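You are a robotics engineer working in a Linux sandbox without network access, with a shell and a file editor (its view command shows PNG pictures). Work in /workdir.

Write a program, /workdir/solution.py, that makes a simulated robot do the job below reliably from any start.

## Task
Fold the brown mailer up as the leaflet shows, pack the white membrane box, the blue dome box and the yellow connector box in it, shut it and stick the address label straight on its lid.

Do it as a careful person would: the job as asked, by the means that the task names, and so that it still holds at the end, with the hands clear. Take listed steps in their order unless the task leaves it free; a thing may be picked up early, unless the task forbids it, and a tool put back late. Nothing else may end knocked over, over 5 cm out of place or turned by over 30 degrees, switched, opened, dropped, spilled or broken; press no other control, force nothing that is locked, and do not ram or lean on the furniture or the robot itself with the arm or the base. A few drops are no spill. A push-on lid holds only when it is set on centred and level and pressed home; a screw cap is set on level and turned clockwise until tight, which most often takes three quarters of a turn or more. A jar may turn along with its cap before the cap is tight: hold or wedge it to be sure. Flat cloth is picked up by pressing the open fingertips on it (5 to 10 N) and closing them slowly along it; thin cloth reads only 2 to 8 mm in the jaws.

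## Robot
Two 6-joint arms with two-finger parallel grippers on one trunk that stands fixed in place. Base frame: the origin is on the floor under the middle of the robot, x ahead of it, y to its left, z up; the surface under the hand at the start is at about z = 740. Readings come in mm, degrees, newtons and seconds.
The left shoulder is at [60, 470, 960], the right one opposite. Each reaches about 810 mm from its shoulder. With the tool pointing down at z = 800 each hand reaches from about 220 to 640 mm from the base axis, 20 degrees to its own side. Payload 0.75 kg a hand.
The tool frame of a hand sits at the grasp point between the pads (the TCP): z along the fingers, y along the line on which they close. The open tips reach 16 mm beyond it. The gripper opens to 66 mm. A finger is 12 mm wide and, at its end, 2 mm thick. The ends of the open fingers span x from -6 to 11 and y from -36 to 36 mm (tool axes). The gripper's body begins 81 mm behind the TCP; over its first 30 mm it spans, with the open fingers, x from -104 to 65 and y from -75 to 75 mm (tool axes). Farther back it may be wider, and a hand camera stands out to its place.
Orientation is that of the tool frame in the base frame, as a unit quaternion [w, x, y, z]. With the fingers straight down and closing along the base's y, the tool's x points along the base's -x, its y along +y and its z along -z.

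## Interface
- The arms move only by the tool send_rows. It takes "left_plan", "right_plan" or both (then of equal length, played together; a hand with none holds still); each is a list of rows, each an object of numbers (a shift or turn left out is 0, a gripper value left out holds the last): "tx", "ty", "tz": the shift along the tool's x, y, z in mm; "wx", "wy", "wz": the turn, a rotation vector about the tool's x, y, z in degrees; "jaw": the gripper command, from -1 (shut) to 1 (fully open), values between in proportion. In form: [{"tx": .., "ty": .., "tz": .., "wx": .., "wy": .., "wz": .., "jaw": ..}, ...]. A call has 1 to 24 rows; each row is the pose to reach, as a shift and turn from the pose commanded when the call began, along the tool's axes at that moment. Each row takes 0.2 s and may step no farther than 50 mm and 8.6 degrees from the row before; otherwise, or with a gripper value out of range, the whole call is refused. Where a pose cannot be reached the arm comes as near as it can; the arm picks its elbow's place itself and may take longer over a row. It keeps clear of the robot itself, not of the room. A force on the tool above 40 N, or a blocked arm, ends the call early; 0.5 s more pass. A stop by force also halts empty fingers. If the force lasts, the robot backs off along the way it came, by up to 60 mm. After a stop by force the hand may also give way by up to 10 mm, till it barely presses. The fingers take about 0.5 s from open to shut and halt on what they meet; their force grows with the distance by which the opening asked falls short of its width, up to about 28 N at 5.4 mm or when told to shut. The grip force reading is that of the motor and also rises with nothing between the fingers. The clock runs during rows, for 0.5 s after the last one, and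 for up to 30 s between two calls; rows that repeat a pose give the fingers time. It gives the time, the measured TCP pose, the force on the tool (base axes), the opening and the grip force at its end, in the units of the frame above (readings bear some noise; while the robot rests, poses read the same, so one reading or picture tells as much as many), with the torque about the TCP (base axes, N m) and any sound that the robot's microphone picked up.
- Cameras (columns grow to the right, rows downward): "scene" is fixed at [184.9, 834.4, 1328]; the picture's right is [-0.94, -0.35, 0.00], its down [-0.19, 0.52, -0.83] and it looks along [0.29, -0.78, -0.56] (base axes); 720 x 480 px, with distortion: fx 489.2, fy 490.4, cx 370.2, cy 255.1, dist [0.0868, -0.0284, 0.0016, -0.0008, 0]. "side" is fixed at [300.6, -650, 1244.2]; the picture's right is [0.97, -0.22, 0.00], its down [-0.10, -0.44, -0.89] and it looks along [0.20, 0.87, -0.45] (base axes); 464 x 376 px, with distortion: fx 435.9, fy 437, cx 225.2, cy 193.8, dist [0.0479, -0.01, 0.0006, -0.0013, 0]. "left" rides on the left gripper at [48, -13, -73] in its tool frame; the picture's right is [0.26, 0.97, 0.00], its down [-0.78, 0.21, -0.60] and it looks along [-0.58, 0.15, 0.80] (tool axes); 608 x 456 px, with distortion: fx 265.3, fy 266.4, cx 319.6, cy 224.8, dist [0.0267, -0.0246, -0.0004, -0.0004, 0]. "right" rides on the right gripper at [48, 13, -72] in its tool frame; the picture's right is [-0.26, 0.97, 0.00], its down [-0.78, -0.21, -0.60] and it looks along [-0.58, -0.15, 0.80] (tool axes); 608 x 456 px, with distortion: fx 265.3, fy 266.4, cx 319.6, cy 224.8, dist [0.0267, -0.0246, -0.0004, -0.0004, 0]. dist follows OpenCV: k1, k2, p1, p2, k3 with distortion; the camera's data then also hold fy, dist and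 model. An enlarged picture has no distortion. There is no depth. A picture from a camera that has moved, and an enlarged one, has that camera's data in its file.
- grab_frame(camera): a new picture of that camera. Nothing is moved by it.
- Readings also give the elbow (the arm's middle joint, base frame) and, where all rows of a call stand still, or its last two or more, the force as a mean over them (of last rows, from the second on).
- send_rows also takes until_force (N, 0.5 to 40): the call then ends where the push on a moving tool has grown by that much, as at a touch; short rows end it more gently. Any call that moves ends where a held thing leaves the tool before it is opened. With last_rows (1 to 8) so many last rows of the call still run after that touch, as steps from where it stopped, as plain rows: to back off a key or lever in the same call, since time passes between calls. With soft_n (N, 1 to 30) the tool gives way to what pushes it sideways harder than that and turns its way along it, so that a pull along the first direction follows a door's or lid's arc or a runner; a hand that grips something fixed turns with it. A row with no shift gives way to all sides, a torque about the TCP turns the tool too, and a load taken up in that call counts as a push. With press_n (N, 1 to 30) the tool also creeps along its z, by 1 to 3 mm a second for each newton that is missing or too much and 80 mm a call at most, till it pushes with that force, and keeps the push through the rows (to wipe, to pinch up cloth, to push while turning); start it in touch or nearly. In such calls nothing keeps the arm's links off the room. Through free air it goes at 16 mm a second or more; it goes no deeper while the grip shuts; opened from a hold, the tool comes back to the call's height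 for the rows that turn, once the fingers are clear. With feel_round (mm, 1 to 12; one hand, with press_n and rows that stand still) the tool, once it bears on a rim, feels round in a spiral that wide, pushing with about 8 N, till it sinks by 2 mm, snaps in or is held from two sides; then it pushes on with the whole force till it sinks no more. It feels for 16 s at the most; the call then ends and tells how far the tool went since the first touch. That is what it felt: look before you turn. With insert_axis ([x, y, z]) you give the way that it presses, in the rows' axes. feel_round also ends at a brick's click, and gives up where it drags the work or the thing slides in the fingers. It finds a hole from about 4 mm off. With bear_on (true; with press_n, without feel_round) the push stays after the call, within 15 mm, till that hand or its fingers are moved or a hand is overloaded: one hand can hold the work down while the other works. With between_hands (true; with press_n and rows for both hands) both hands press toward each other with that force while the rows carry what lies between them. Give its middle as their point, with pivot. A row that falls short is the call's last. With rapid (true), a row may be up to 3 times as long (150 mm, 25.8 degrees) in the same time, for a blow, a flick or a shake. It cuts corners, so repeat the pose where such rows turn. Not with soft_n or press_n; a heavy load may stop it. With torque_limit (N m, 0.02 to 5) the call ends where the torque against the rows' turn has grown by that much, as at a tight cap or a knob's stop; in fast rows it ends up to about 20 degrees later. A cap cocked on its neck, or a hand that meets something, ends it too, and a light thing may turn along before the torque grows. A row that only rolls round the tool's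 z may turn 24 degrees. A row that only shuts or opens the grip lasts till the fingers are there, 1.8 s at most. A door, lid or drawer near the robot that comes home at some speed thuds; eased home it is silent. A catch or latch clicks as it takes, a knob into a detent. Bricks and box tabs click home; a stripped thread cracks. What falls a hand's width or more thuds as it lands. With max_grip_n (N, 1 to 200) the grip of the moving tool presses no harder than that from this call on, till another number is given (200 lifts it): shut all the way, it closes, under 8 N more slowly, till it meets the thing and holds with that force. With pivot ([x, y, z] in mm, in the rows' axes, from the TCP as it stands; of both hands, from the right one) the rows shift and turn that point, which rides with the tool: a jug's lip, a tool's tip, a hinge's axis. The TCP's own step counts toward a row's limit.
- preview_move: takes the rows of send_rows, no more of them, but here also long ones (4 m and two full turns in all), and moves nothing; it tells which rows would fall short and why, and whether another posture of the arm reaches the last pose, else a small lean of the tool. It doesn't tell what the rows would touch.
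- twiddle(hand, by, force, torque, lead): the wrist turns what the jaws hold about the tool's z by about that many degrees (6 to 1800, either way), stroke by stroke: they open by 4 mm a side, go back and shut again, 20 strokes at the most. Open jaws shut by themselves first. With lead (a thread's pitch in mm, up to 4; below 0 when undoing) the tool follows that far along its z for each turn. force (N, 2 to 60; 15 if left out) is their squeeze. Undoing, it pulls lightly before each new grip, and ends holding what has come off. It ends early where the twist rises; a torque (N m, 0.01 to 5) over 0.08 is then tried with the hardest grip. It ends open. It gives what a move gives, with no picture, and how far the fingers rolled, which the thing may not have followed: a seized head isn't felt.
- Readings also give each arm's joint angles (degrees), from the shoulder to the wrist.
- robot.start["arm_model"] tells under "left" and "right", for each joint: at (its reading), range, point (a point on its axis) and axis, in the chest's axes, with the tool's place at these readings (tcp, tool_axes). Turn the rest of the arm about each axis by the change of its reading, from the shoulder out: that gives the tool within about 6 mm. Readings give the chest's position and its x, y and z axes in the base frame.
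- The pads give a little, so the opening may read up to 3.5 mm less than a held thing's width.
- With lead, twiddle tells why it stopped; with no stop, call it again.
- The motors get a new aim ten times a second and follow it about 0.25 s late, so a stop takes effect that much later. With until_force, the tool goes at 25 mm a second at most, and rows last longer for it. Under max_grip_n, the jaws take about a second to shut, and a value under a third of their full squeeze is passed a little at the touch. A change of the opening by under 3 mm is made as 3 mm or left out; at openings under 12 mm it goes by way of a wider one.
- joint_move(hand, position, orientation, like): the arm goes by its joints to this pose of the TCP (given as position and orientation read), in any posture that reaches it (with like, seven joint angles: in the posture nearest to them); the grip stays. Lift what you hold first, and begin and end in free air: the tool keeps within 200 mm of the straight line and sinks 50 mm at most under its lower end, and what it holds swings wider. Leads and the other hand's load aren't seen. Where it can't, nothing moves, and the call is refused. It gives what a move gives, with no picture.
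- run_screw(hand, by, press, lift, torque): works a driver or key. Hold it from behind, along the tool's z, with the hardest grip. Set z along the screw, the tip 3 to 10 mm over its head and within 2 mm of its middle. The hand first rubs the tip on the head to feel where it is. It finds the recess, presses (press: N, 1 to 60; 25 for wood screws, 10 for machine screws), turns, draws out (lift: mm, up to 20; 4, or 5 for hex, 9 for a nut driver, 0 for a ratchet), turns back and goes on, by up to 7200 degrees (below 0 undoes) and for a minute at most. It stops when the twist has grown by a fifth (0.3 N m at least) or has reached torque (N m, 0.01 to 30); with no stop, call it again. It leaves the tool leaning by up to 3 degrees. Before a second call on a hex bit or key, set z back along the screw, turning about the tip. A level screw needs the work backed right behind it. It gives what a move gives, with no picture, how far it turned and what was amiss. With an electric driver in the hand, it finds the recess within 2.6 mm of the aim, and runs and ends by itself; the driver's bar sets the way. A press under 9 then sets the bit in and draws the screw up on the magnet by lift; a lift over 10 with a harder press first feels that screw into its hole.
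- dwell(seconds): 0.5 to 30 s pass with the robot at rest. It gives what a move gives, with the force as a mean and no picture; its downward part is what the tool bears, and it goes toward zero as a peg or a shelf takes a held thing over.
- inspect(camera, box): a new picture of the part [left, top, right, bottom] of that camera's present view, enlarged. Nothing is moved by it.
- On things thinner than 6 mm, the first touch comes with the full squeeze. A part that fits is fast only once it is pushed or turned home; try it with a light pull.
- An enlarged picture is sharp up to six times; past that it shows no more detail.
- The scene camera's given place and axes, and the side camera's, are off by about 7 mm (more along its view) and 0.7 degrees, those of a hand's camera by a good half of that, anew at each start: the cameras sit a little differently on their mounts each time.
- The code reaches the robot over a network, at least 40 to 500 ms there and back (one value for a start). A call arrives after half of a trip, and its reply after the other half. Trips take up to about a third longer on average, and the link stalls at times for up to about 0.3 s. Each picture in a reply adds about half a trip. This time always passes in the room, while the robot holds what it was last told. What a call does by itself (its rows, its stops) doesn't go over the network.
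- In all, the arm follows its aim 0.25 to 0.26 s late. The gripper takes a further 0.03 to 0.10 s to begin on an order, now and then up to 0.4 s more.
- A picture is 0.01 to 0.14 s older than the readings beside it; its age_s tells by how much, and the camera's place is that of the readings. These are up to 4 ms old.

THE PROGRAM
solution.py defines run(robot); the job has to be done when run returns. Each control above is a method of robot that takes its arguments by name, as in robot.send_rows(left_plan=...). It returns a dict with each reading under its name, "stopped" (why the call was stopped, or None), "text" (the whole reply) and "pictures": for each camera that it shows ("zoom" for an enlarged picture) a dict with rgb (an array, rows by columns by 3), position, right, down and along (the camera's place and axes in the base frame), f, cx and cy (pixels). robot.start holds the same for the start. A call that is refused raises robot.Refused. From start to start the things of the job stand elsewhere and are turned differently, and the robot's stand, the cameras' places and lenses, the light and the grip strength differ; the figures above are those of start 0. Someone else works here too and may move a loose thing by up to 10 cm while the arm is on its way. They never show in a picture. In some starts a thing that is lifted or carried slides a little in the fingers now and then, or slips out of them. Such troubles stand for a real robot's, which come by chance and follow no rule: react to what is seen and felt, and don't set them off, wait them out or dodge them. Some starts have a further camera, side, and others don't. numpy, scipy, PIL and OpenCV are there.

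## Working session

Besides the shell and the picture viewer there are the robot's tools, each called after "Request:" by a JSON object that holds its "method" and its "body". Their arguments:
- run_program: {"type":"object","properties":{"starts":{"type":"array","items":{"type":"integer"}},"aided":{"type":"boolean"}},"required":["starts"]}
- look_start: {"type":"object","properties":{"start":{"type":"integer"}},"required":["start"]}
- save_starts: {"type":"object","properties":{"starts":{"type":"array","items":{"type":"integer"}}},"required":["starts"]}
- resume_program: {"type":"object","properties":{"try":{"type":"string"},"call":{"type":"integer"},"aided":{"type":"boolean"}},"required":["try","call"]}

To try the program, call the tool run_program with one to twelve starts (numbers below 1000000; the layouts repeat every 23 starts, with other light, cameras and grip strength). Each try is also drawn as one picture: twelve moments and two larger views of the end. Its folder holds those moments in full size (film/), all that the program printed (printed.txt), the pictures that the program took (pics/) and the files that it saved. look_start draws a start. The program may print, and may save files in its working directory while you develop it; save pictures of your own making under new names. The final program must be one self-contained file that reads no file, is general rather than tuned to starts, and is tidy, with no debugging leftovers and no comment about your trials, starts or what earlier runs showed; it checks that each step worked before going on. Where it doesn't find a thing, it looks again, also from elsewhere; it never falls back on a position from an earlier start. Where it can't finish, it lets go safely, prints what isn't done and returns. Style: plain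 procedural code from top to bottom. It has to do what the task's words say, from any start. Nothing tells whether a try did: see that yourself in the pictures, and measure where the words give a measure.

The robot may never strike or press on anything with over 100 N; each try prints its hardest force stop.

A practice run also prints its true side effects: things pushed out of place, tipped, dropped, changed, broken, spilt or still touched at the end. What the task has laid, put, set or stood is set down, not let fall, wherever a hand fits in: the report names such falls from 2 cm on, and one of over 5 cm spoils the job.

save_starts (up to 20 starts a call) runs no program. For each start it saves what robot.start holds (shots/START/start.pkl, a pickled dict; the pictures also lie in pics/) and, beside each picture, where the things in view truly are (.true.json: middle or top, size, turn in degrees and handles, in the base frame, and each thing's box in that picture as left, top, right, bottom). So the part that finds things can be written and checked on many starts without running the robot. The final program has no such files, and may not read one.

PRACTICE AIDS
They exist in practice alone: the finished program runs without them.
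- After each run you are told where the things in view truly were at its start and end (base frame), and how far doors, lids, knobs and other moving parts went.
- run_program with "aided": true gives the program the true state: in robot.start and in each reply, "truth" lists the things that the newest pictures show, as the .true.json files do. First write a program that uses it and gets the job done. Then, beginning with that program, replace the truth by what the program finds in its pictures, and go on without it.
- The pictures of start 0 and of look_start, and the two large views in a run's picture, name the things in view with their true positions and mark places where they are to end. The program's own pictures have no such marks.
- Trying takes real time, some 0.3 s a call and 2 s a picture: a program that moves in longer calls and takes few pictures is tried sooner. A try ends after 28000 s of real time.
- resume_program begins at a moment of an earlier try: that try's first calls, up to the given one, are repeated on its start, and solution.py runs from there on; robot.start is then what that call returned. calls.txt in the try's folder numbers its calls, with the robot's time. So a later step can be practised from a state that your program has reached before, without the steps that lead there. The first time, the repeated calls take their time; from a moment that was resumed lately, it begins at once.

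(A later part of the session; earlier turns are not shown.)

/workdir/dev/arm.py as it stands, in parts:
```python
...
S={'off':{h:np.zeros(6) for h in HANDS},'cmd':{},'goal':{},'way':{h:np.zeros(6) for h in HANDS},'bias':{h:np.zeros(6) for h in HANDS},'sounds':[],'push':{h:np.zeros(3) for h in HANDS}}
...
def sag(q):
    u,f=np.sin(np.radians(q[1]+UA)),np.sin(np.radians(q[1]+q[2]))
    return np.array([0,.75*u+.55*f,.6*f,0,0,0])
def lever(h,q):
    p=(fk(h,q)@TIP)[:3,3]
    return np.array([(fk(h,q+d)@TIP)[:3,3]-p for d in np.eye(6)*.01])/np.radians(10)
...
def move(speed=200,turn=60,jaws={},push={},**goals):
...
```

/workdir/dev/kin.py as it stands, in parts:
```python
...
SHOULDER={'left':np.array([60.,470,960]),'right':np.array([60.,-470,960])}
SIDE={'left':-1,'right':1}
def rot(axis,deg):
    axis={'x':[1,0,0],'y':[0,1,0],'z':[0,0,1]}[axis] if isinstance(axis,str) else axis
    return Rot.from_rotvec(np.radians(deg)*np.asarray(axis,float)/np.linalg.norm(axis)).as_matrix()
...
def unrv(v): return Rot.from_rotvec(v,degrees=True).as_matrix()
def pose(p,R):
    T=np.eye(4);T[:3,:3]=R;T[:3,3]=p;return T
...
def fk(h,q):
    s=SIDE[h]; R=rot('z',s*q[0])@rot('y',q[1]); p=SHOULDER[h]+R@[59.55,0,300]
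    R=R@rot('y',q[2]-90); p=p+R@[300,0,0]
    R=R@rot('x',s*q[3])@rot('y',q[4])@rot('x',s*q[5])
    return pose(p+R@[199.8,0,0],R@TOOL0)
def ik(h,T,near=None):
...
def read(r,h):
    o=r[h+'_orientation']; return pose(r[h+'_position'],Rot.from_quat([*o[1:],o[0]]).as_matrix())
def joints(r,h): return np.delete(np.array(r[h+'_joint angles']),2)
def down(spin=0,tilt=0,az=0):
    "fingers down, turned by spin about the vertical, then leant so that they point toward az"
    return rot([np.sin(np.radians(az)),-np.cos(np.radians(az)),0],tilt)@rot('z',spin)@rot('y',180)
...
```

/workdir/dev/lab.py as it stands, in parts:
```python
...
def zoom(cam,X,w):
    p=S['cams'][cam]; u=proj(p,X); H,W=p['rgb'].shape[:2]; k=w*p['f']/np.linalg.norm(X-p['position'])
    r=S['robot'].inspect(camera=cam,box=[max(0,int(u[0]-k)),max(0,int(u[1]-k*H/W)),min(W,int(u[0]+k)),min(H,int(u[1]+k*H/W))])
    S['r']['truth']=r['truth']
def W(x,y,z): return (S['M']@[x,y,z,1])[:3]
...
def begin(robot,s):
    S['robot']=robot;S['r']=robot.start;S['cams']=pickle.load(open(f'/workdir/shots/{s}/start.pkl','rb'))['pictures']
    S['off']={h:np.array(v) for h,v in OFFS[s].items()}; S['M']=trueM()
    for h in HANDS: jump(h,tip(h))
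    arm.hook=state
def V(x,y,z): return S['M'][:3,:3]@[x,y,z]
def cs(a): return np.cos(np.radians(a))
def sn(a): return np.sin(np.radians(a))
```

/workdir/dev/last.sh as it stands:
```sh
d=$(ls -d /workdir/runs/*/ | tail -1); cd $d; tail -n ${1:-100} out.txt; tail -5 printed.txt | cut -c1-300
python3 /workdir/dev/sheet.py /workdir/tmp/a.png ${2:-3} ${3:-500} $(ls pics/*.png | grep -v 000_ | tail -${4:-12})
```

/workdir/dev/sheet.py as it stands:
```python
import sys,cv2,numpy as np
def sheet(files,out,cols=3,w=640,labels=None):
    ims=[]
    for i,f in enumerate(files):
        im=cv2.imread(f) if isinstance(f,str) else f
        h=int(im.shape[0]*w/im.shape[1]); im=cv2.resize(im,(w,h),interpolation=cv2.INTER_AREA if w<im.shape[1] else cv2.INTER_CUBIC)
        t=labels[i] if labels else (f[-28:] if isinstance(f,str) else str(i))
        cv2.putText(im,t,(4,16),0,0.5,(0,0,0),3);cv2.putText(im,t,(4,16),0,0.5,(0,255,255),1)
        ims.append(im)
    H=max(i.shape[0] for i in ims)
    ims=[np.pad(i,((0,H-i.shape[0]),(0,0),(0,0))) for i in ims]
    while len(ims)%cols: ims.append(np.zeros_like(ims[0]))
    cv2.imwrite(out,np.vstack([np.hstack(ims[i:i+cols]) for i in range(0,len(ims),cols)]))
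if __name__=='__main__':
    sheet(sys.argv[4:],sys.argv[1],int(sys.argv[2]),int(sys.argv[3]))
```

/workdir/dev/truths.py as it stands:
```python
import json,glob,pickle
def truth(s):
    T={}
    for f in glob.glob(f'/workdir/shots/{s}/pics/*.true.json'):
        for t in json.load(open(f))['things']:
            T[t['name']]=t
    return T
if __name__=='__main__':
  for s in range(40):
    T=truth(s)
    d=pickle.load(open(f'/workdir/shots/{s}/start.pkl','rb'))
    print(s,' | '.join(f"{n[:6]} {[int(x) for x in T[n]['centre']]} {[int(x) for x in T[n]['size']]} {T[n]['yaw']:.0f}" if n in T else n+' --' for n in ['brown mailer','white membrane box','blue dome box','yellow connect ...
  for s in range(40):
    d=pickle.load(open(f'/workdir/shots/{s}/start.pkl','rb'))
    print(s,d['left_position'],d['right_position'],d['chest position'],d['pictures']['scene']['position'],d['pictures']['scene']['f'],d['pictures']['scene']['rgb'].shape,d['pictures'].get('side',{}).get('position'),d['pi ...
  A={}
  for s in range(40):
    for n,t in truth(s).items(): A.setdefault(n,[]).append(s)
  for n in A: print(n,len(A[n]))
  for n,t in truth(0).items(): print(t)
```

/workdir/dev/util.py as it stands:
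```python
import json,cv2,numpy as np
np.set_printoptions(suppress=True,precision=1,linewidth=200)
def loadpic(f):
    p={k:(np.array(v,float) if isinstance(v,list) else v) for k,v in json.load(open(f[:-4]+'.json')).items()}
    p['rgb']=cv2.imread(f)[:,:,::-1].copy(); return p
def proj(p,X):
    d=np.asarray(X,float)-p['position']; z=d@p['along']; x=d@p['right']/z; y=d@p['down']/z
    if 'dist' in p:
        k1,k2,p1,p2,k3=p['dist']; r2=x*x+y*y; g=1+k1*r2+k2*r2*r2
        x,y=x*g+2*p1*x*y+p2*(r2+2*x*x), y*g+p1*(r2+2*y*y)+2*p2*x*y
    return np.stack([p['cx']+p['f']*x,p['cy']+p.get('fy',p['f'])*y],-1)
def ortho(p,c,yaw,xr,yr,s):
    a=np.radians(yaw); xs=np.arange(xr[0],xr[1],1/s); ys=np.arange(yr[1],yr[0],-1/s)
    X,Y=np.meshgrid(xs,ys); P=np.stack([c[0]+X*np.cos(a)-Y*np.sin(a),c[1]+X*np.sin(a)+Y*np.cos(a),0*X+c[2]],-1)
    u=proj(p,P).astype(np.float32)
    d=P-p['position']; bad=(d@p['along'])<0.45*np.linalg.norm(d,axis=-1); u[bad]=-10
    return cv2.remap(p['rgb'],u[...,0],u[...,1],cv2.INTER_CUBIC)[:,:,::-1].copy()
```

Request:
{"method": "run_program", "body": {"starts": [12], "aided": true}}

```text
start 12: the program ran to its end; ended at 27 s after 26 calls; force stops 0; side effects: none; picture: runs/009_start12/film.png
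truly, at the start (base frame, mm): brown mailer middle [395.0, 18.0, 741.0], turned -88.0 degrees; white membrane box middle [310.0, 208.0, 748.0], turned -102.0 degrees; brown mailer inside top [399.0, 18.0, 743.0], turned -88.0 degrees; blue dome box middle [494.0, 276.0, 748.0], turned -14.0 degrees; yellow connector box middle [623.0, 177.0, 748.0], turned -95.0 degrees; address label middle [299.0, -358.0, 815.0], turned -80.0 degrees; brown mailer right front ear middle [328.0, -95.0, 741.0], turned to -0.0 degrees (shut 90.0, open 0.0); brown mailer right outer wall middle [400.0, -100.0, 741.0], turned to -0.0 degrees (shut 90.0, open 0.0); brown mailer right wall top middle [401.0, -128.0, 741.0], turned to 0.0 degrees (shut 90.0, open 0.0); brown mailer right inner wall middle [402.0, -155.0, 741.0], turned to 0.0 degrees (shut 90.0, open 0.0); brown mailer front wall middle [322.0, 15.0, 741.0], turned to 0.0 degrees (shut 90.0, open 0.0); brown mailer right back ear middle [471.0, -90.0, 741.0], turned to 0.0 degrees (shut 90.0, open 0.0); brown mailer back wall middle [468.0, 21.0, 741.0], turned to -0.0 degrees (shut 90.0, open 0.0); brown mailer left inner wall middle [388.0, 191.0, 741.0], turned to 0.0 degrees (shut 90.0, open 0.0); brown mailer left wall top middle [389.0, 164.0, 741.0], turned to 0.0 degrees (shut 90.0, open 0.0); brown mailer right lid wing middle [544.0, -76.0, 741.0], turned to 0.0 degrees (shut 90.0, open 0.0)
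truly, at the end (base frame, mm): brown mailer middle [395.0, 18.0, 741.0], turned -88.0 degrees; white membrane box middle [310.0, 208.0, 748.0], turned -102.0 degrees; brown mailer inside top [399.0, 18.0, 743.0], turned -88.0 degrees; blue dome box middle [494.0, 276.0, 748.0], turned -14.0 degrees; yellow connector box middle [623.0, 177.0, 748.0], turned -95.0 degrees; address label middle [299.0, -358.0, 815.0], turned -80.0 degrees; brown mailer left outer wall middle [390.0, 136.0, 741.0], turned to -0.0 degrees (shut 90.0, open 0.0); brown mailer left wall top middle [389.0, 164.0, 741.0], turned to 0.0 degrees (shut 90.0, open 0.0); brown mailer left inner wall middle [388.0, 191.0, 741.0], turned to 0.0 degrees (shut 90.0, open 0.0); brown mailer left front ear middle [319.0, 126.0, 741.0], turned to -0.0 degrees (shut 90.0, open 0.0); brown mailer left back ear middle [462.0, 131.0, 741.0], turned to 0.0 degrees (shut 90.0, open 0.0); brown mailer right front ear middle [328.0, -95.0, 741.0], turned to -0.0 degrees (shut 90.0, open 0.0); brown mailer front wall middle [322.0, 15.0, 741.0], turned to 0.0 degrees (shut 90.0, open 0.0); brown mailer right outer wall middle [400.0, -100.0, 741.0], turned to -0.0 degrees (shut 90.0, open 0.0); brown mailer right wall top middle [401.0, -128.0, 741.0], turned to 0.0 degrees (shut 90.0, open 0.0); brown mailer back wall middle [468.0, 21.0, 741.0], turned to -0.0 degrees (shut 90.0, open 0.0)
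truly, parts that move: brown mailer right front ear turns from 90 (shut) to 0 (open) degrees: -0 at the start, -0 to -0 on the way, -0 at the end; brown mailer right outer wall turns from 90 (shut) to 0 (open) degrees: -0 at the start, -0 to -0 on the way, -0 at the end; brown mailer right wall top turns from 90 (shut) to 0 (open) degrees: 0 at the start, 0 to 0 on the way, 0 at the end; brown mailer right inner wall turns from 90 (shut) to 0 (open) degrees: 0 at the start, 0 to 0 on the way, 0 at the end; brown mailer front wall turns from 90 (shut) to 0 (open) degrees: 0 at the start, 0 to 0 on the way, 0 at the end; brown mailer right back ear turns from 90 (shut) to 0 (open) degrees: 0 at the start, 0 to 0 on the way, 0 at the end; brown mailer back wall turns from 90 (shut) to 0 (open) degrees: -0 at the start, -0 to -0 on the way, -0 at the end; brown mailer left inner wall turns from 90 (shut) to 0 (open) degrees: 0 at the start, 0 to 0 on the way, 0 at the end
```

```bash
cd /workdir; bash dev/last.sh 100 2 600
```

```text
4  l[-95.9  10.0  89.0]e[-45.9   0.0  59.0] r[  48.9 -117.4   65.6]e[13.9 16.7 59.6] ([395.0, 18.0, 741.0], -88.0, 0)  right hand out of reach, approached as far as the arm can: row 7 (row 7: the arm would meet the robot's body; short by 6.0 mm and 2.0 degrees)
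4  l[-92.7  12.8  83.5]e[-42.7   2.8  80.5] r[  49.3 -116.6   64.6]e[14.3 11.5 86.6] ([395.0, 18.0, 741.0], -88.0, 0)  right hand out of reach, approached as far as the arm can: row 1 (row 1: the arm would meet the robot's body; short by 8.0 mm and 0.0 degrees)
5  l[-99.5  -1.7  67.1]e[-49.5 -11.7  64.1] r[  49.8 -116.9   63.7]e[14.8 11.2 87.7] ([395.0, 18.0, 741.0], -88.0, 0)  right hand out of reach, approached as far as the arm can: row 1 (row 1: the arm would meet the robot's body; short by 9.0 mm and 1.0 degrees)
6  l[-99.9  -2.6  66.4]e[-49.9 -12.6  63.4] r[  56.1 -104.2   62.1]e[21.1 16.9 86.2] ([395.0, 18.0, 741.0], -88.0, 0) 
7  l[-100.0   -2.8   66.1]e[-50.0 -12.8  63.1] r[  62.8 -100.5   68.9]e[27.8 20.3 84.4] ([395.0, 18.0, 741.0], -88.0, 0) 
8  l[-100.1   -3.0   65.9]e[-50.1 -13.0  62.9] r[ 65.0 -96.2  76.4]e[30.0 22.4 83.6] ([395.0, 18.0, 741.0], -88.0, 0) 
9  l[-100.3   -2.8   65.8]e[-50.3 -12.8  62.8] r[ 68.5 -91.5  81.1]e[33.5 23.5 80.7] ([395.0, 18.0, 741.0], -88.0, 0) 
10  l[-100.4   -3.0   65.5]e[-50.4 -13.0  62.5] r[ 71.8 -84.0  90.9]e[36.8 23.2 80.3] ([395.0, 18.0, 741.0], -88.0, 0) 
11  l[-100.5   -3.1   65.3]e[-50.5 -13.1  62.3] r[  58.7 -121.4   91.6]e[23.7 12.6 85.6] ([395.0, 18.0, 741.0], -88.0, 0) 
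13  l[-100.6   -3.6   65.1]e[-50.6 -13.6  62.1] r[ 54.6 -94.8  74.3]e[19.6 14.2 88.3] ([395.0, 18.0, 741.0], -88.0, 0) 
14  l[-100.6   -3.7   64.9]e[-50.6 -13.7  61.9] r[ 67.7 -75.3  88.3]e[32.7 17.4 80.9] ([395.0, 18.0, 741.0], -88.0, 0) 
15  l[-100.8   -3.8   64.7]e[-50.8 -13.8  61.7] r[ 61.8 -93.3  73.4]e[26.8 12.9 83.0] ([395.0, 18.0, 741.0], -88.0, 0) 
17  l[-100.9   -4.1   64.5]e[-50.9 -14.1  61.5] r[ 76.2 -58.9  88.7]e[41.2 16.2 75.3] ([395.0, 18.0, 741.0], -88.0, 0) 
18  l[-101.0   -4.2   64.3]e[-51.0 -14.2  61.3] r[ 63.6 -89.1  82.0]e[28.6 12.6 83.3] ([395.0, 18.0, 741.0], -88.0, 0) 
20  l[-101.0   -4.3   64.1]e[-51.0 -14.3  61.1] r[ 80.7 -46.0  94.9]e[45.7 21.0 77.3] ([395.0, 18.0, 741.0], -88.0, 0) 
21  l[-101.0   -4.4   64.0]e[-51.0 -14.4  61.0] r[ 68.2 -78.9  89.3]e[33.2 13.8 81.9] ([395.0, 18.0, 741.0], -88.0, 0) 
22  l[-101.0   -4.6   63.8]e[-51.0 -14.6  60.8] r[ 83.2 -44.9  91.2]e[48.2 14.5 71.5] ([395.0, 18.0, 741.0], -88.0, 0) 
24  l[-101.0   -4.6   63.7]e[-51.0 -14.6  60.7] r[ 72.6 -70.1  91.8]e[37.6 11.2 79.4] ([395.0, 18.0, 741.0], -88.0, 0) 
26  l[-101.0   -4.7   63.6]e[-51.0 -14.7  60.6] r[ 84.2 -38.0  94.2]e[49.2 14.4 75.5] ([395.0, 18.0, 741.0], -88.0, 0) 
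27  l[-101.0   -4.8   63.5]e[-51.0 -14.8  60.5] r[ 74.5 -62.8  93.5]e[39.5  8.0 78.0] ([395.0, 18.0, 741.0], -88.0, 0) 
```

View /workdir/tmp/a.png

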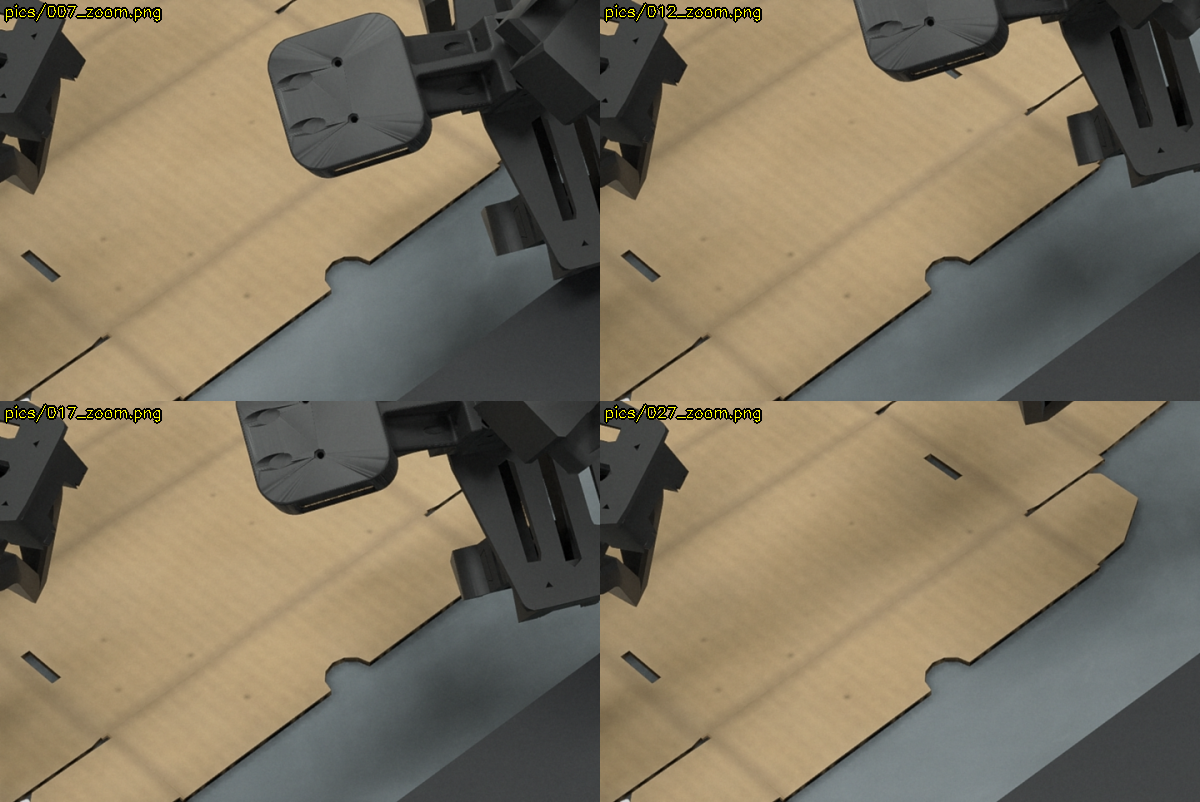

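```bash
cd /workdir; cat > tmp/an5.py <<'E'
import sys,pickle; sys.path.insert(0,'/workdir/dev')
from flatfit import *
from sheet import sheet
from truths import truth
ims=[]
def px(x,y): return (int((600-y)*.32),int((950-x)*.32))
for s in range(23):
    d=pickle.load(open(f'/workdir/shots/{s}/start.pkl','rb'))
    o=ortho(d['pictures']['scene'],[0,0,740],-90,(-600,600),(50,950),.32)
    for x in range(100,1000,100): cv2.line(o,px(x,600),px(x,570 if x!=400 else -600),(0,255,0))
    cv2.line(o,px(50,0),px(950,0),(0,255,0))
    l=truth(s)['address label']; R=rot('z',l['yaw'])
    c=[np.array(l['centre'])+R@[a,b,0] for a,b in ((-60,1),(60,1),(60,119),(-60,119))]
    cv2.polylines(o,[np.array([px(*p[:2]) for p in c])],True,(0,0,255))
    ims.append(o)
d=pickle.load(open(f'/workdir/shots/14/start.pkl','rb'))
o=ortho(d['pictures']['scene'],[0,0,833],-90,(-600,600),(-350,550),.32)
for x in range(100,1000,100): cv2.line(o,px(x,600),px(x,-600),(0,155,0) if x!=400 else (0,0,255))
ims.append((255*(o/255)**.6).astype(np.uint8))
sheet(ims,'tmp/a.png',5,384)
E
python3 tmp/an5.py
```

```text
(no output)
```

View /workdir/tmp/a.png

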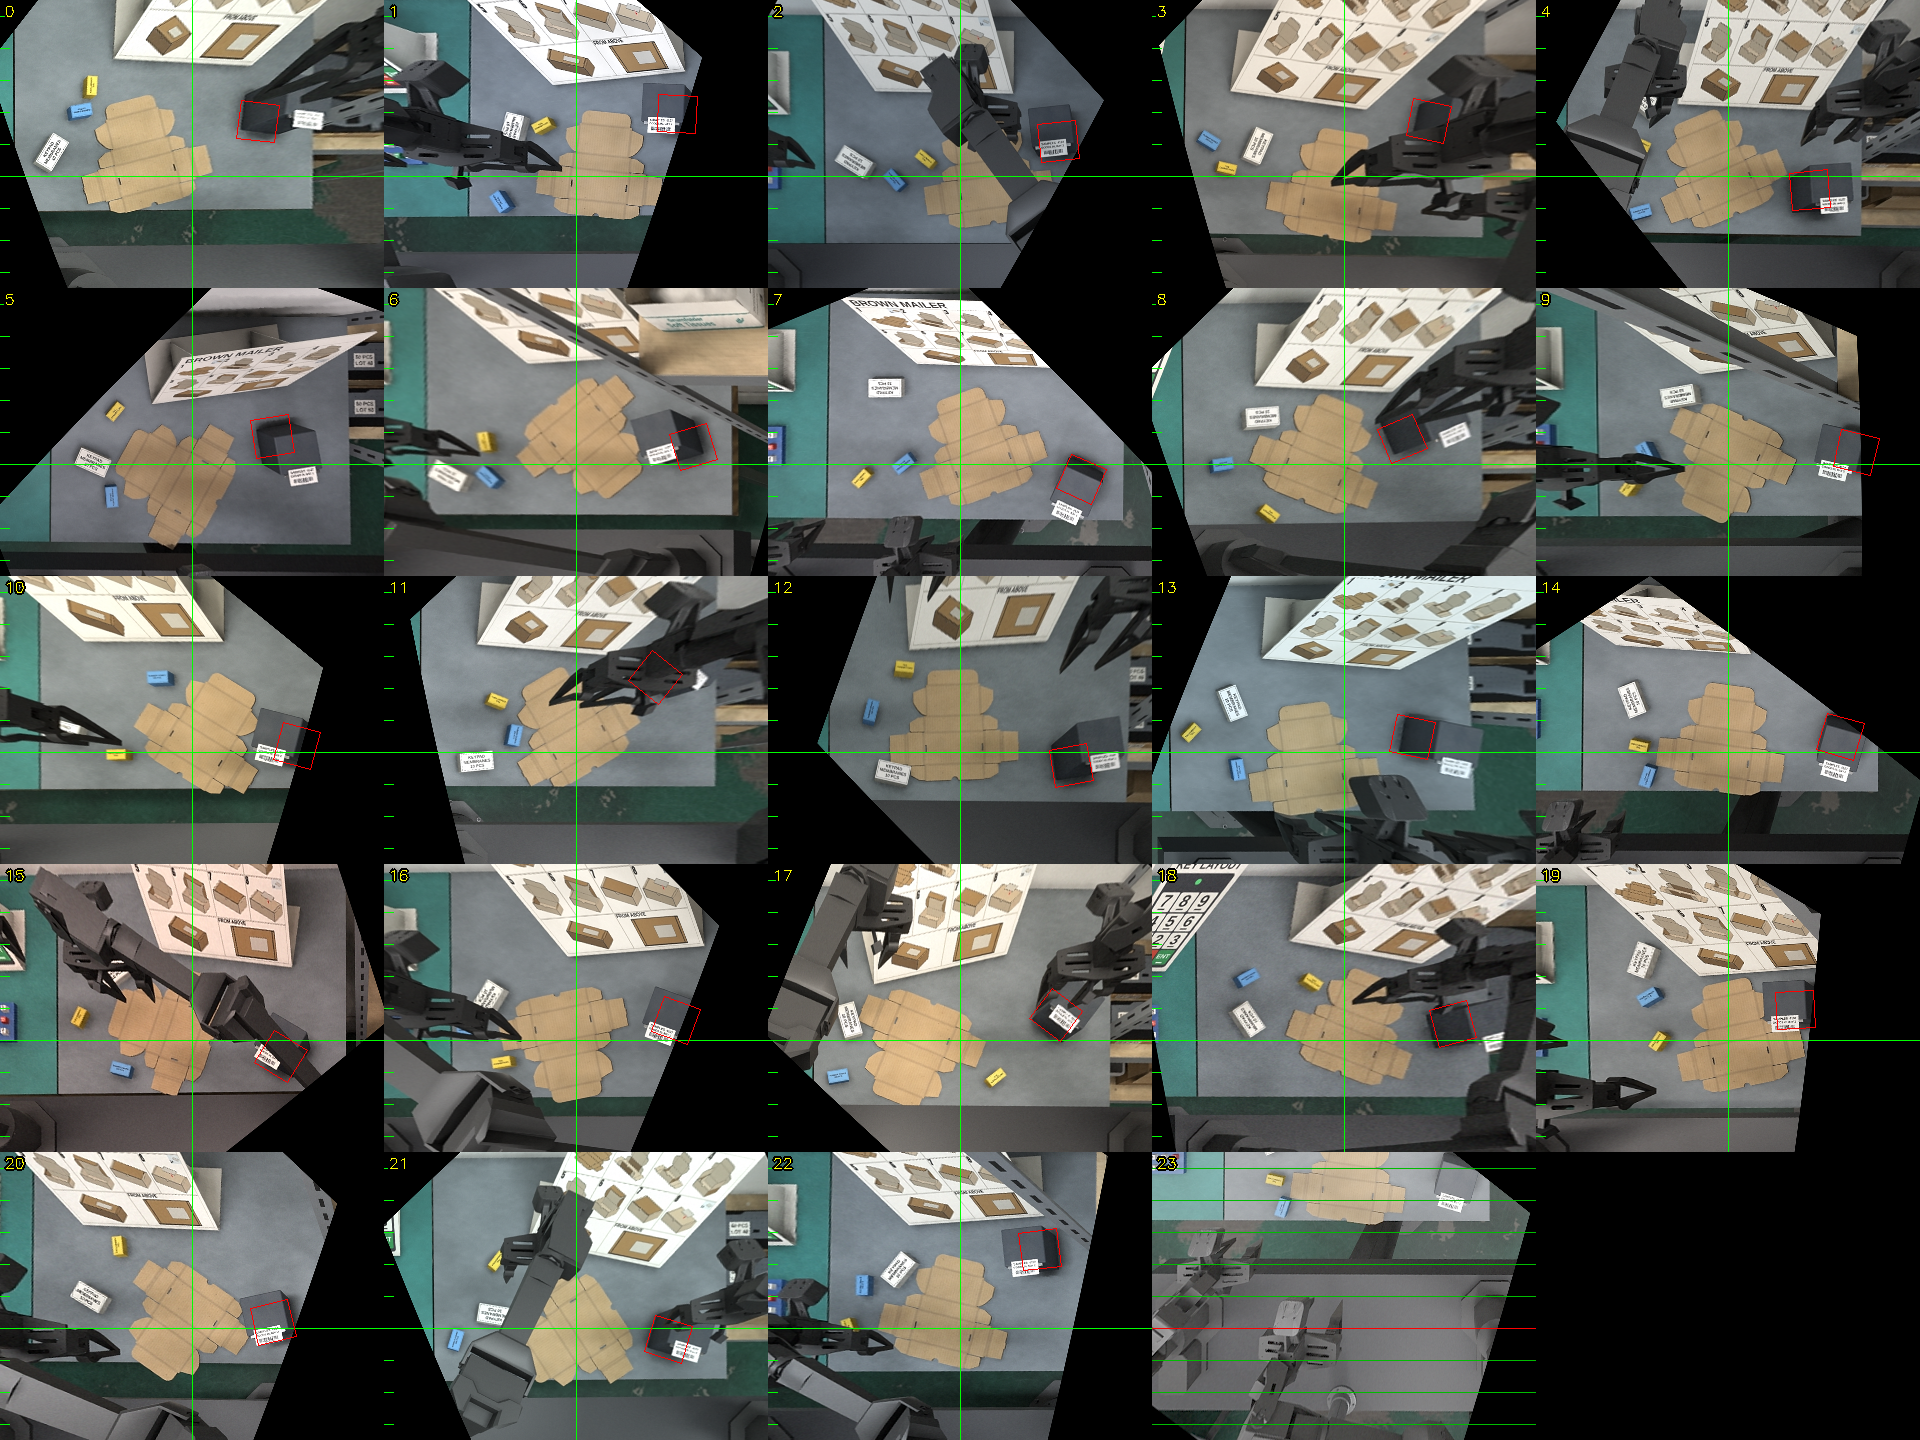

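```bash
cd /workdir
cat > tmp/an6.py <<'E'
import sys,pickle; sys.path.insert(0,'/workdir/dev')
from flatfit import *
ims=[]
off=np.array([1.27,0.19,-0.29,-4.22,0.44,0.49])
for f,sp,pl in (('012',0,0),('014',90,1),('017',90,1)):
    p=loadpic(f'runs/005_start14/pics/{f}_zoom.png'); p['rgb']=(255*(p['rgb']/255)**.55).astype(np.uint8)
    T=pose([368.5,194.8,877.3],down()@rot('z',sp)); T=fk('left',ik('left',T)+off)
    A,Z=np.meshgrid(np.arange(-120,100,1/2.7),np.arange(-170,40,1/2.7)); X=np.stack([A,0*A,Z] if pl==0 else [0*A,A,Z],-1)
    u=proj(p,X@T[:3,:3].T+T[:3,3]).astype(np.float32)
    o=cv2.remap(p['rgb'],u[...,0],u[...,1],cv2.INTER_LINEAR)[:,:,::-1].copy()
    o[:,::54]=(0,200,0);o[27::54]=(0,200,0);o[:,324]=(0,0,255);o[459]=(0,0,255); ims.append(o)
    print(T[:3,:3].T@(p['position']-T[:3,3]))
cv2.imwrite('tmp/a.png',np.hstack(ims))
E
python3 tmp/an6.py
```

```text
[ 151.6  638.6 -173.9]
[ 638.6 -151.6 -173.9]
[ 638.6 -151.6 -173.9]
```

View /workdir/tmp/a.png

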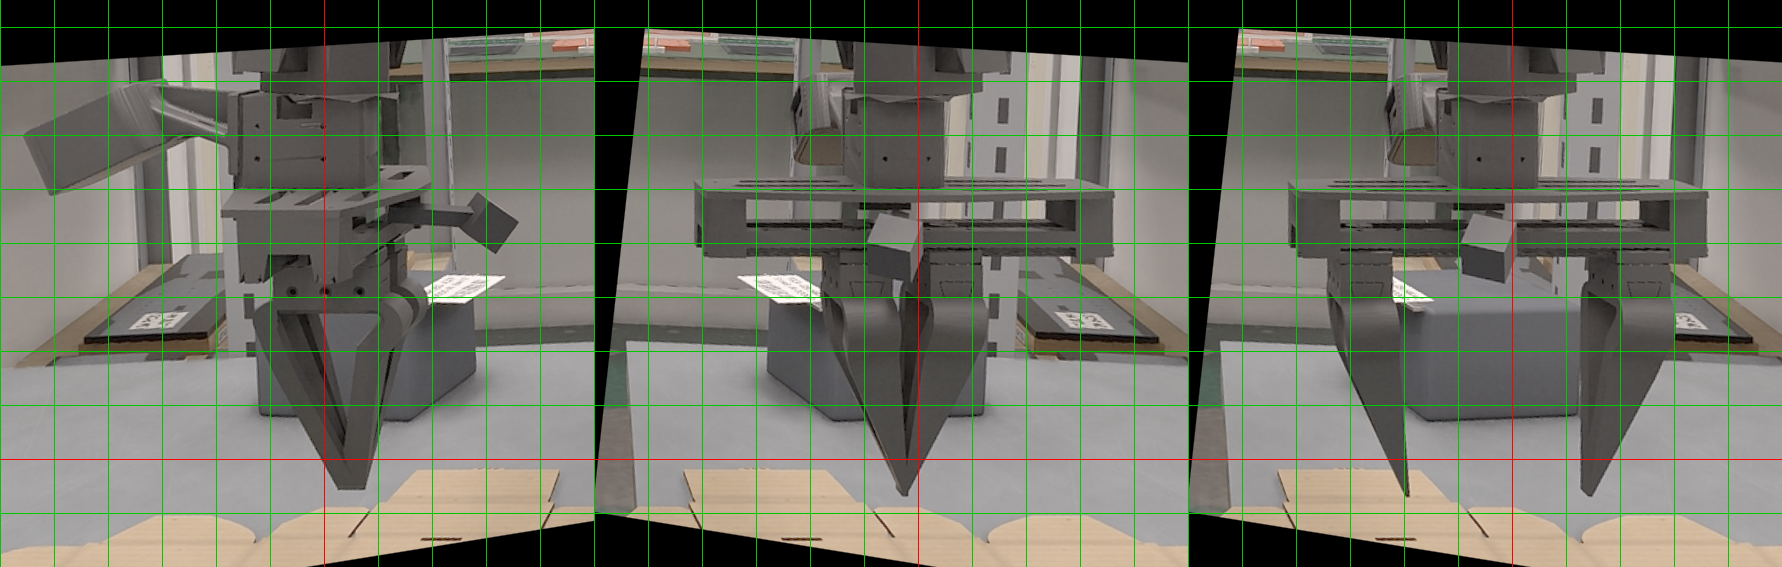

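```bash
cd /workdir; cat > dev/geo.py <<'E'
"offline clearance model"
from kin import *
from scipy.spatial import ConvexHull
import itertools
def box(x,y,z): return np.array(list(itertools.product(x,y,z)),float)
def hull(V,step=8):
    H=ConvexHull(V); pts=[]
    for s in H.simplices:
        a,b,c=V[s]; n=int(max(np.linalg.norm(a-b),np.linalg.norm(a-c),np.linalg.norm(b-c))/step)+1
        pts+=[a+(b-a)*i/n+(c-a)*j/n for i in range(n+1) for j in range(n+1-i)]
    pts=np.array(pts); _,i=np.unique(np.round(pts/step*1.3),axis=0,return_index=True)
    return dict(V=V,eq=np.unique(H.equations.round(5),axis=0),pts=np.r_[V,pts[i]],tri=H.simplices)
FING={s:hull(np.r_[box((-1,9),(0,2*s),(16.5,)),box((-20,29),(3*s,27*s),(-50,)),box((-18,18),(5*s,27*s),(-72,))],5) for s in (1,-1)}
BODY={'rail':hull(np.r_[box((-25,20),(-75,75),(-72,-96)),box((35,),(-20,20),(-92,-96))]),'motor':hull(box((-38,18),(-17,17),(-96,-132))),
 'd405':hull(np.r_[box((-105,),(-23,23),(-95,)),box((-114,),(-23,23),(-117,)),box((-70,),(-23,23),(-135,)),box((-40,),(-15,15),(-112,-132))]),'wrist':hull(box((-32,28),(-30,30),(-132,-222)),12)}
CAM={h:hull(box((47,67),(s*3,s*23),(-72,-94))) for h,s in SIDE.items()}
FORE=hull(box((0,320),(-32,32),(-22,22)),20)
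def parts(h,q,w):
    T=fk(h,q); P={k:(v,T) for k,v in BODY.items()}; P['cam']=(CAM[h],T)
    for s in (1,-1): P['f%+d'%s]=(FING[s],T@pose([0,s*w/2,0],np.eye(3)))
    R=rot('z',SIDE[h]*q[0])@rot('y',q[1]); P['fore']=(FORE,pose(SHOULDER[h]+R@[59.55,0,300],R@rot('y',q[2]-90)))
    return P
def d1(a,b):
    D=np.linalg.inv(b[1])@a[1]; p=a[0]['pts']@D[:3,:3].T+D[:3,3]; e=b[0]['eq']
    return (p@e[:,:3].T+e[:,3]).max(1).min()
def gap(A,B):
    best=(1e9,'','')
    for n,a in A.items():
        ca=a[1][:3,:3]@a[0]['V'].mean(0)+a[1][:3,3]; ra=np.linalg.norm(a[0]['V']-a[0]['V'].mean(0),axis=1).max()
        for m,b in B.items():
            cb=b[1][:3,:3]@b[0]['V'].mean(0)+b[1][:3,3]; rb=np.linalg.norm(b[0]['V']-b[0]['V'].mean(0),axis=1).max()
            if np.linalg.norm(ca-cb)-ra-rb>min(best[0],60): continue
            d=d1(a,b) if rb>300 else min(d1(a,b),d1(b,a))
            if d<best[0]: best=(d,n,m)
    return best
PLAT={'platform':(hull(box((-300,170),(-600,600),(795,833)),400),np.eye(4))}
TABLE={'table':(hull(box((200,900),(-600,600),(700,740)),400),np.eye(4))}
def report(qs,ws,extra={}):
    P={h:parts(h,qs[h],ws[h]) for h in qs}; out=[]
    if len(P)==2: out.append(('hands',*gap(P['left'],P['right'])))
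    for h in P:
        out.append((h,*gap(P[h],PLAT))); out.append((h,*gap({k:v for k,v in P[h].items() if k[0:2] not in('f+','f-')},{**TABLE,**extra})))
        q=qs[h]; out.append((h,min(70-q[1],q[2]-11,175-abs(q[3]),126-q[4],abs(q[4]),175-abs(q[5]))*2,'joint',str(q.round())))
    return out
E
cat > dev/dry.py <<'E'
"dry run of solution.py on a perfect robot: clearances and limits only"
import sys,os,pickle
sys.path[:0]=['/workdir/dev','/workdir']; os.chdir('/workdir/tmp')
from geo import *
import truths
s=int(sys.argv[1])
class Fake:
    def __init__(self):
        self.start=pickle.load(open(f'/workdir/shots/{s}/start.pkl','rb')); self.start['truth']=list(truths.truth(s).values())
        self.q={h:joints(self.start,h) for h in SIDE}; self.c={h:fk(h,self.q[h]) for h in SIDE}; self.w={h:66 for h in SIDE}; self.t=0;self.n=0
    def rep(self):
        r={'t':self.t,'truth':self.start['truth'],'stopped':None,'text':''}
        for h in SIDE:
            r[h+'_joint angles']=list(np.insert(self.q[h],2,0)); r[h+'_position']=fk(h,self.q[h])[:3,3]; r[h+'_gripper_width']=self.w[h]
        return r
    def check(self,W):
        import traceback
        ln=[f.lineno for f in traceback.extract_stack() if 'solution' in f.filename]
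        bad=[f'{w[0]} {w[2]}-{w[3]} {w[1]:.0f}' for w in W.values() if w[1]<15]
        if bad: print('line',ln,*bad,sep=' | ')
    def joint_move(self,hand,position,orientation,**k):
        self.c[hand]=read({'h_position':position,'h_orientation':orientation},'h'); self.q[hand]=ik(hand,self.c[hand]); self.t+=2; return self.rep()
    def send_rows(self,**k):
        import arm
        H=[h for h in SIDE if h+'_plan' in k]; c0=dict(self.c); W={}; n=len(k[H[0]+'_plan'])
        for i in range(n):
            for h in H:
                r=k[h+'_plan'][i]; self.c[h]=c0[h]@pose([r['tx'],r['ty'],r['tz']],unrv([r['wx'],r['wy'],r['wz']]))
                q=ik(h,self.c[h],self.q[h]); q=q+arm.sag(q)-np.degrees(arm.lever(h,q)@arm.S['push'][h]/arm.STIFF); self.q[h]=np.clip(self.q[h],q-arm.DRAG,q+arm.DRAG)
                if 'jaw' in r: self.w[h]=33*(r['jaw']+1)
            if (n-1-i)%2==0:
              for j,w in enumerate(report({h:self.q[h]+arm.S['off'][h] for h in SIDE},self.w)):
                if j not in W or w[1]<W[j][1]: W[j]=w
        self.check(W); self.t+=.2*n+.6; return self.rep()
    def inspect(self,**k): return self.rep()
    def grab_frame(self,**k): return self.rep()
    def dwell(self,seconds): self.t+=seconds; return self.rep()
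import solution
f=Fake(); solution.run(f); print('time',round(f.t))
E
cat > solution.py <<'E'
import sys
sys.path.insert(0,'/workdir/dev')
from lab import *
def run(robot):
    begin(robot,12)
    L=lambda z:P(-65,20,z,0,40,0)
    R=lambda y,z,t=20:P(55,y,z,180,t,90,-34)
    move(left=L(30),right=R(-106,30),jaws={'left':40})
    move(left=L(3),right=R(-104,2),speed=50)
    move(left=L(3),right=R(-104,0),push={'left':[0,0,-15]})
    move(right=R(-97,0),push={'right':V(0,2,0)},speed=20)
    for a in (10,20,30): move(right=R(-48.5-49*cs(a),49*sn(a)),speed=30)
    zoom('scene',W(0,-50,20),130)
    move(right=R(-48.5-49*cs(45),49*sn(45)),speed=30)
    move(right=R(-105,30),push={'right':V(0,0,0)},speed=50)
    move(right=[R(-105,8),R(-88,10)],speed=50)
    zoom('scene',W(0,-50,20),130)
    def A(a,r=40): return R(-48.5-r*cs(a)-2.5*sn(a),1.5+r*sn(a)-2.5*cs(a))
    move(right=[A(a) for a in (30,45,60)],speed=50)
    move(right=[A(a,47) for a in (45,25)],speed=50)
    for top in (90,110,130,150):
        move(right=[A(a) for a in range(top-50,top+1,10)],speed=50)
        if top==130: zoom('scene',W(0,-50,20),130)
        move(right=[A(a) for a in range(top,top-51,-10)],speed=50)
E
python3 dev/dry.py 12
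```

```text
line | [8] | right rail-platform -14
line | [9] | right rail-platform -16
line | [10] | right rail-platform -13
line | [11] | right rail-platform -12
line | [12] | right rail-platform -12
line | [12] | right rail-platform -9
line | [12] | right rail-platform -3
line | [14] | right rail-platform -1
line | [15] | right rail-platform -13
line | [16] | right rail-platform -18
line | [19] | right rail-platform 4
line | [20] | right rail-platform -7
line | [22] | right rail-platform 1
line | [24] | right rail-platform 4
line | [22] | right rail-platform 11
line | [24] | right rail-platform 14
time 31
```

```bash
cd /workdir; sed -i 's/180,t,90,-34/180,t,90,34/' solution.py; python3 dev/dry.py 12
```

```text
line | [22] | hands d405-d405 6
line | [22] | hands d405-d405 1
line | [24] | hands d405-d405 9
time 31
```

Request:
{"method": "run_program", "body": {"starts": [12], "aided": true}}

```text
start 12: the program ran to its end; ended at 28 s after 25 calls; force stops 0; side effects: pk box is still touched; picture: runs/010_start12/film.png
truly, at the start (base frame, mm): brown mailer middle [395.0, 18.0, 741.0], turned -88.0 degrees; white membrane box middle [310.0, 208.0, 748.0], turned -102.0 degrees; brown mailer inside top [399.0, 18.0, 743.0], turned -88.0 degrees; blue dome box middle [494.0, 276.0, 748.0], turned -14.0 degrees; yellow connector box middle [623.0, 177.0, 748.0], turned -95.0 degrees; address label middle [299.0, -358.0, 815.0], turned -80.0 degrees; brown mailer right front ear middle [328.0, -95.0, 741.0], turned to -0.0 degrees (shut 90.0, open 0.0); brown mailer right outer wall middle [400.0, -100.0, 741.0], turned to -0.0 degrees (shut 90.0, open 0.0); brown mailer right wall top middle [401.0, -128.0, 741.0], turned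 to 0.0 degrees (shut 90.0, open 0.0); brown mailer right inner wall middle [402.0, -155.0, 741.0], turned to 0.0 degrees (shut 90.0, open 0.0); brown mailer front wall middle [322.0, 15.0, 741.0], turned to 0.0 degrees (shut 90.0, open 0.0); brown mailer right back ear middle [471.0, -90.0, 741.0], turned to 0.0 degrees (shut 90.0, open 0.0); brown mailer back wall middle [468.0, 21.0, 741.0], turned to -0.0 degrees (shut 90.0, open 0.0); brown mailer left inner wall middle [388.0, 191.0, 741.0], turned to 0.0 degrees (shut 90.0, open 0.0); brown mailer left wall top middle [389.0, 164.0, 741.0], turned to 0.0 degrees (shut 90.0, open 0.0); brown mailer right lid wing middle [544.0, -76.0, 741.0], turned to 0.0 degrees (shut 90.0, open 0.0)
truly, at the end (base frame, mm): brown mailer middle [397.0, 16.0, 741.0], turned -87.0 degrees; white membrane box middle [310.0, 208.0, 748.0], turned -102.0 degrees; brown mailer inside top [401.0, 17.0, 743.0], turned -87.0 degrees; blue dome box middle [494.0, 276.0, 748.0], turned -14.0 degrees; yellow connector box middle [623.0, 177.0, 748.0], turned -95.0 degrees; address label middle [299.0, -358.0, 815.0], turned -80.0 degrees; brown mailer left outer wall middle [391.0, 134.0, 742.0], turned to 0.1 degrees (shut 90.0, open 0.0); brown mailer left back ear middle [463.0, 130.0, 742.0], turned to 0.1 degrees (shut 90.0, open 0.0); brown mailer left wall top middle [390.0, 162.0, 742.0], turned to -0.0 degrees (shut 90.0, open 0.0); brown mailer back wall middle [470.0, 20.0, 741.0], turned to 0.0 degrees (shut 90.0, open 0.0); brown mailer right outer wall middle [402.0, -102.0, 742.0], turned to 0.0 degrees (shut 90.0, open 0.0); brown mailer front wall middle [324.0, 13.0, 742.0], turned to 0.1 degrees (shut 90.0, open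 0.0); brown mailer right front ear middle [330.0, -98.0, 742.0], turned to -0.0 degrees (shut 90.0, open 0.0); brown mailer left inner wall middle [389.0, 189.0, 742.0], turned to -0.0 degrees (shut 90.0, open 0.0); brown mailer left front ear middle [320.0, 124.0, 742.0], turned to 0.0 degrees (shut 90.0, open 0.0); brown mailer right wall top middle [403.0, -129.0, 742.0], turned to -0.0 degrees (shut 90.0, open 0.0)
truly, parts that move: brown mailer right front ear turns from 90 (shut) to 0 (open) degrees: -0 at the start, -0 to -0 on the way, -0 at the end; brown mailer right outer wall turns from 90 (shut) to 0 (open) degrees: -0 at the start, -0 to -0 on the way, 0 at the end; brown mailer right wall top turns from 90 (shut) to 0 (open) degrees: 0 at the start, 0 to 0 on the way, -0 at the end; brown mailer right inner wall turns from 90 (shut) to 0 (open) degrees: 0 at the start, 0 to 0 on the way, 0 at the end; brown mailer front wall turns from 90 (shut) to 0 (open) degrees: 0 at the start, 0 to 0.1 on the way, 0.1 at the end; brown mailer right back ear turns from 90 (shut) to 0 (open) degrees: 0 at the start, 0 to 0 on the way, -0 at the end; brown mailer back wall turns from 90 (shut) to 0 (open) degrees: -0 at the start, -0 to -0 on the way, 0 at the end; brown mailer left inner wall turns from 90 (shut) to 0 (open) degrees: 0 at the start, 0 to 0 on the way, -0 at the end
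```

```bash
cd /workdir; bash dev/last.sh 100 3 500
```

```text
4  l[-66.0  22.0  28.9]e[-1.0  2.0 -1.1] r[ 55.5 -74.5  40.7]e[ 0.5 -0.4 -0.9] ([395.0, 18.0, 741.0], -88.0, 0) 
5  l[-65.2  23.0   6.7]e[-0.2  3.0  3.7] r[ 55.5 -72.4  12.4]e[ 0.5 -0.3 -1.2] ([396.0, 17.0, 741.0], -88.0, 0) 
6  l[-65.2  23.4   6.1]e[-0.2  3.4  3.1] r[ 55.1 -71.4  10.7]e[ 0.1  0.6 -0.9] ([396.0, 16.0, 741.0], -88.0, 0) 
7  l[-65.2  23.5   6.1]e[-0.2  3.5  3.1] r[ 56.6 -62.9  11.3]e[ 1.6  2.1 -0.3] ([397.0, 16.0, 741.0], -87.0, 0) 
8  l[-65.2  23.5   6.1]e[-0.2  3.5  3.1] r[ 58.2 -56.9  19.9]e[ 3.2  7.9 -0.2] ([397.0, 16.0, 741.0], -87.0, 0) 
9  l[-65.2  23.5   6.1]e[-0.2  3.5  3.1] r[ 59.0 -54.6  27.2]e[ 4.0  8.0 -1.2] ([397.0, 16.0, 741.0], -87.0, 0) 
10  l[-65.2  23.5   6.1]e[-0.2  3.5  3.1] r[ 59.7 -50.1  34.4]e[ 4.7  8.9 -1.7] ([397.0, 16.0, 741.0], -87.0, 0) 
11  l[-65.2  23.6   6.1]e[-0.2  3.6  3.1] r[ 58.9 -42.4  45.3]e[ 3.9  8.8 -1.0] ([397.0, 16.0, 741.0], -87.0, 0) 
12  l[-65.2  23.5   6.1]e[-0.2  3.5  3.1] r[ 54.4 -73.7  40.8]e[-0.6 -0.6 -0.8] ([397.0, 16.0, 741.0], -87.0, 0) 
14  l[-65.2  23.5   6.1]e[-0.2  3.5  3.1] r[ 54.9 -55.4  22.4]e[-0.1  0.6  0.8] ([397.0, 16.0, 741.0], -87.0, 0) 
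15  l[-65.2  23.5   6.2]e[-0.2  3.5  3.2] r[ 55.4 -38.8  44.2]e[ 0.4 -0.1 -2.4] ([397.0, 16.0, 741.0], -87.0, 0) 
16  l[-65.2  23.5   6.2]e[-0.2  3.5  3.2] r[ 55.5 -58.6  28.8]e[ 0.5  1.6 -2.0] ([397.0, 16.0, 741.0], -87.0, 0) 
18  l[-65.2  23.5   6.2]e[-0.2  3.5  3.2] r[ 56.0 -18.8  52.2]e[ 1.0  0.3 -0.9] ([397.0, 16.0, 741.0], -87.0, 0) 
19  l[-65.3  23.5   6.2]e[-0.3  3.5  3.2] r[ 56.1 -48.7  34.2]e[ 1.1  0.1 -2.8] ([397.0, 16.0, 741.0], -87.0, 0) 
21  l[-65.3  23.5   6.2]e[-0.3  3.5  3.2] r[55.2 -4.7 51.8]e[0.2 0.5 0.3] ([397.0, 16.0, 741.0], -87.0, 0) 
22  l[-65.3  23.5   6.2]e[-0.3  3.5  3.2] r[ 55.1 -37.8  43.5]e[ 0.1  0.9 -3.0] ([397.0, 16.0, 741.0], -87.0, 0) 
24  l[-65.3  23.5   6.2]e[-0.3  3.5  3.2] r[55.8  6.4 45.4]e[ 0.8 -0.9  0.0] ([397.0, 16.0, 741.0], -87.0, 0) 
25  l[-65.3  23.5   6.2]e[-0.3  3.5  3.2] r[ 55.0 -26.3  49.4]e[-0.0 -0.3 -2.7] ([397.0, 16.0, 741.0], -87.0, 0) 
27  l[-65.3  23.5   6.2]e[-0.3  3.5  3.2] r[54.6 15.5 34.9]e[-0.4 -1.3 -0.4] ([397.0, 16.0, 741.0], -87.0, 0) 
28  l[-65.3  23.5   6.2]e[-0.3  3.5  3.2] r[ 55.3 -12.8  49.9]e[ 0.3 -0.7 -3.0] ([397.0, 16.0, 741.0], -87.0, 0) 
```

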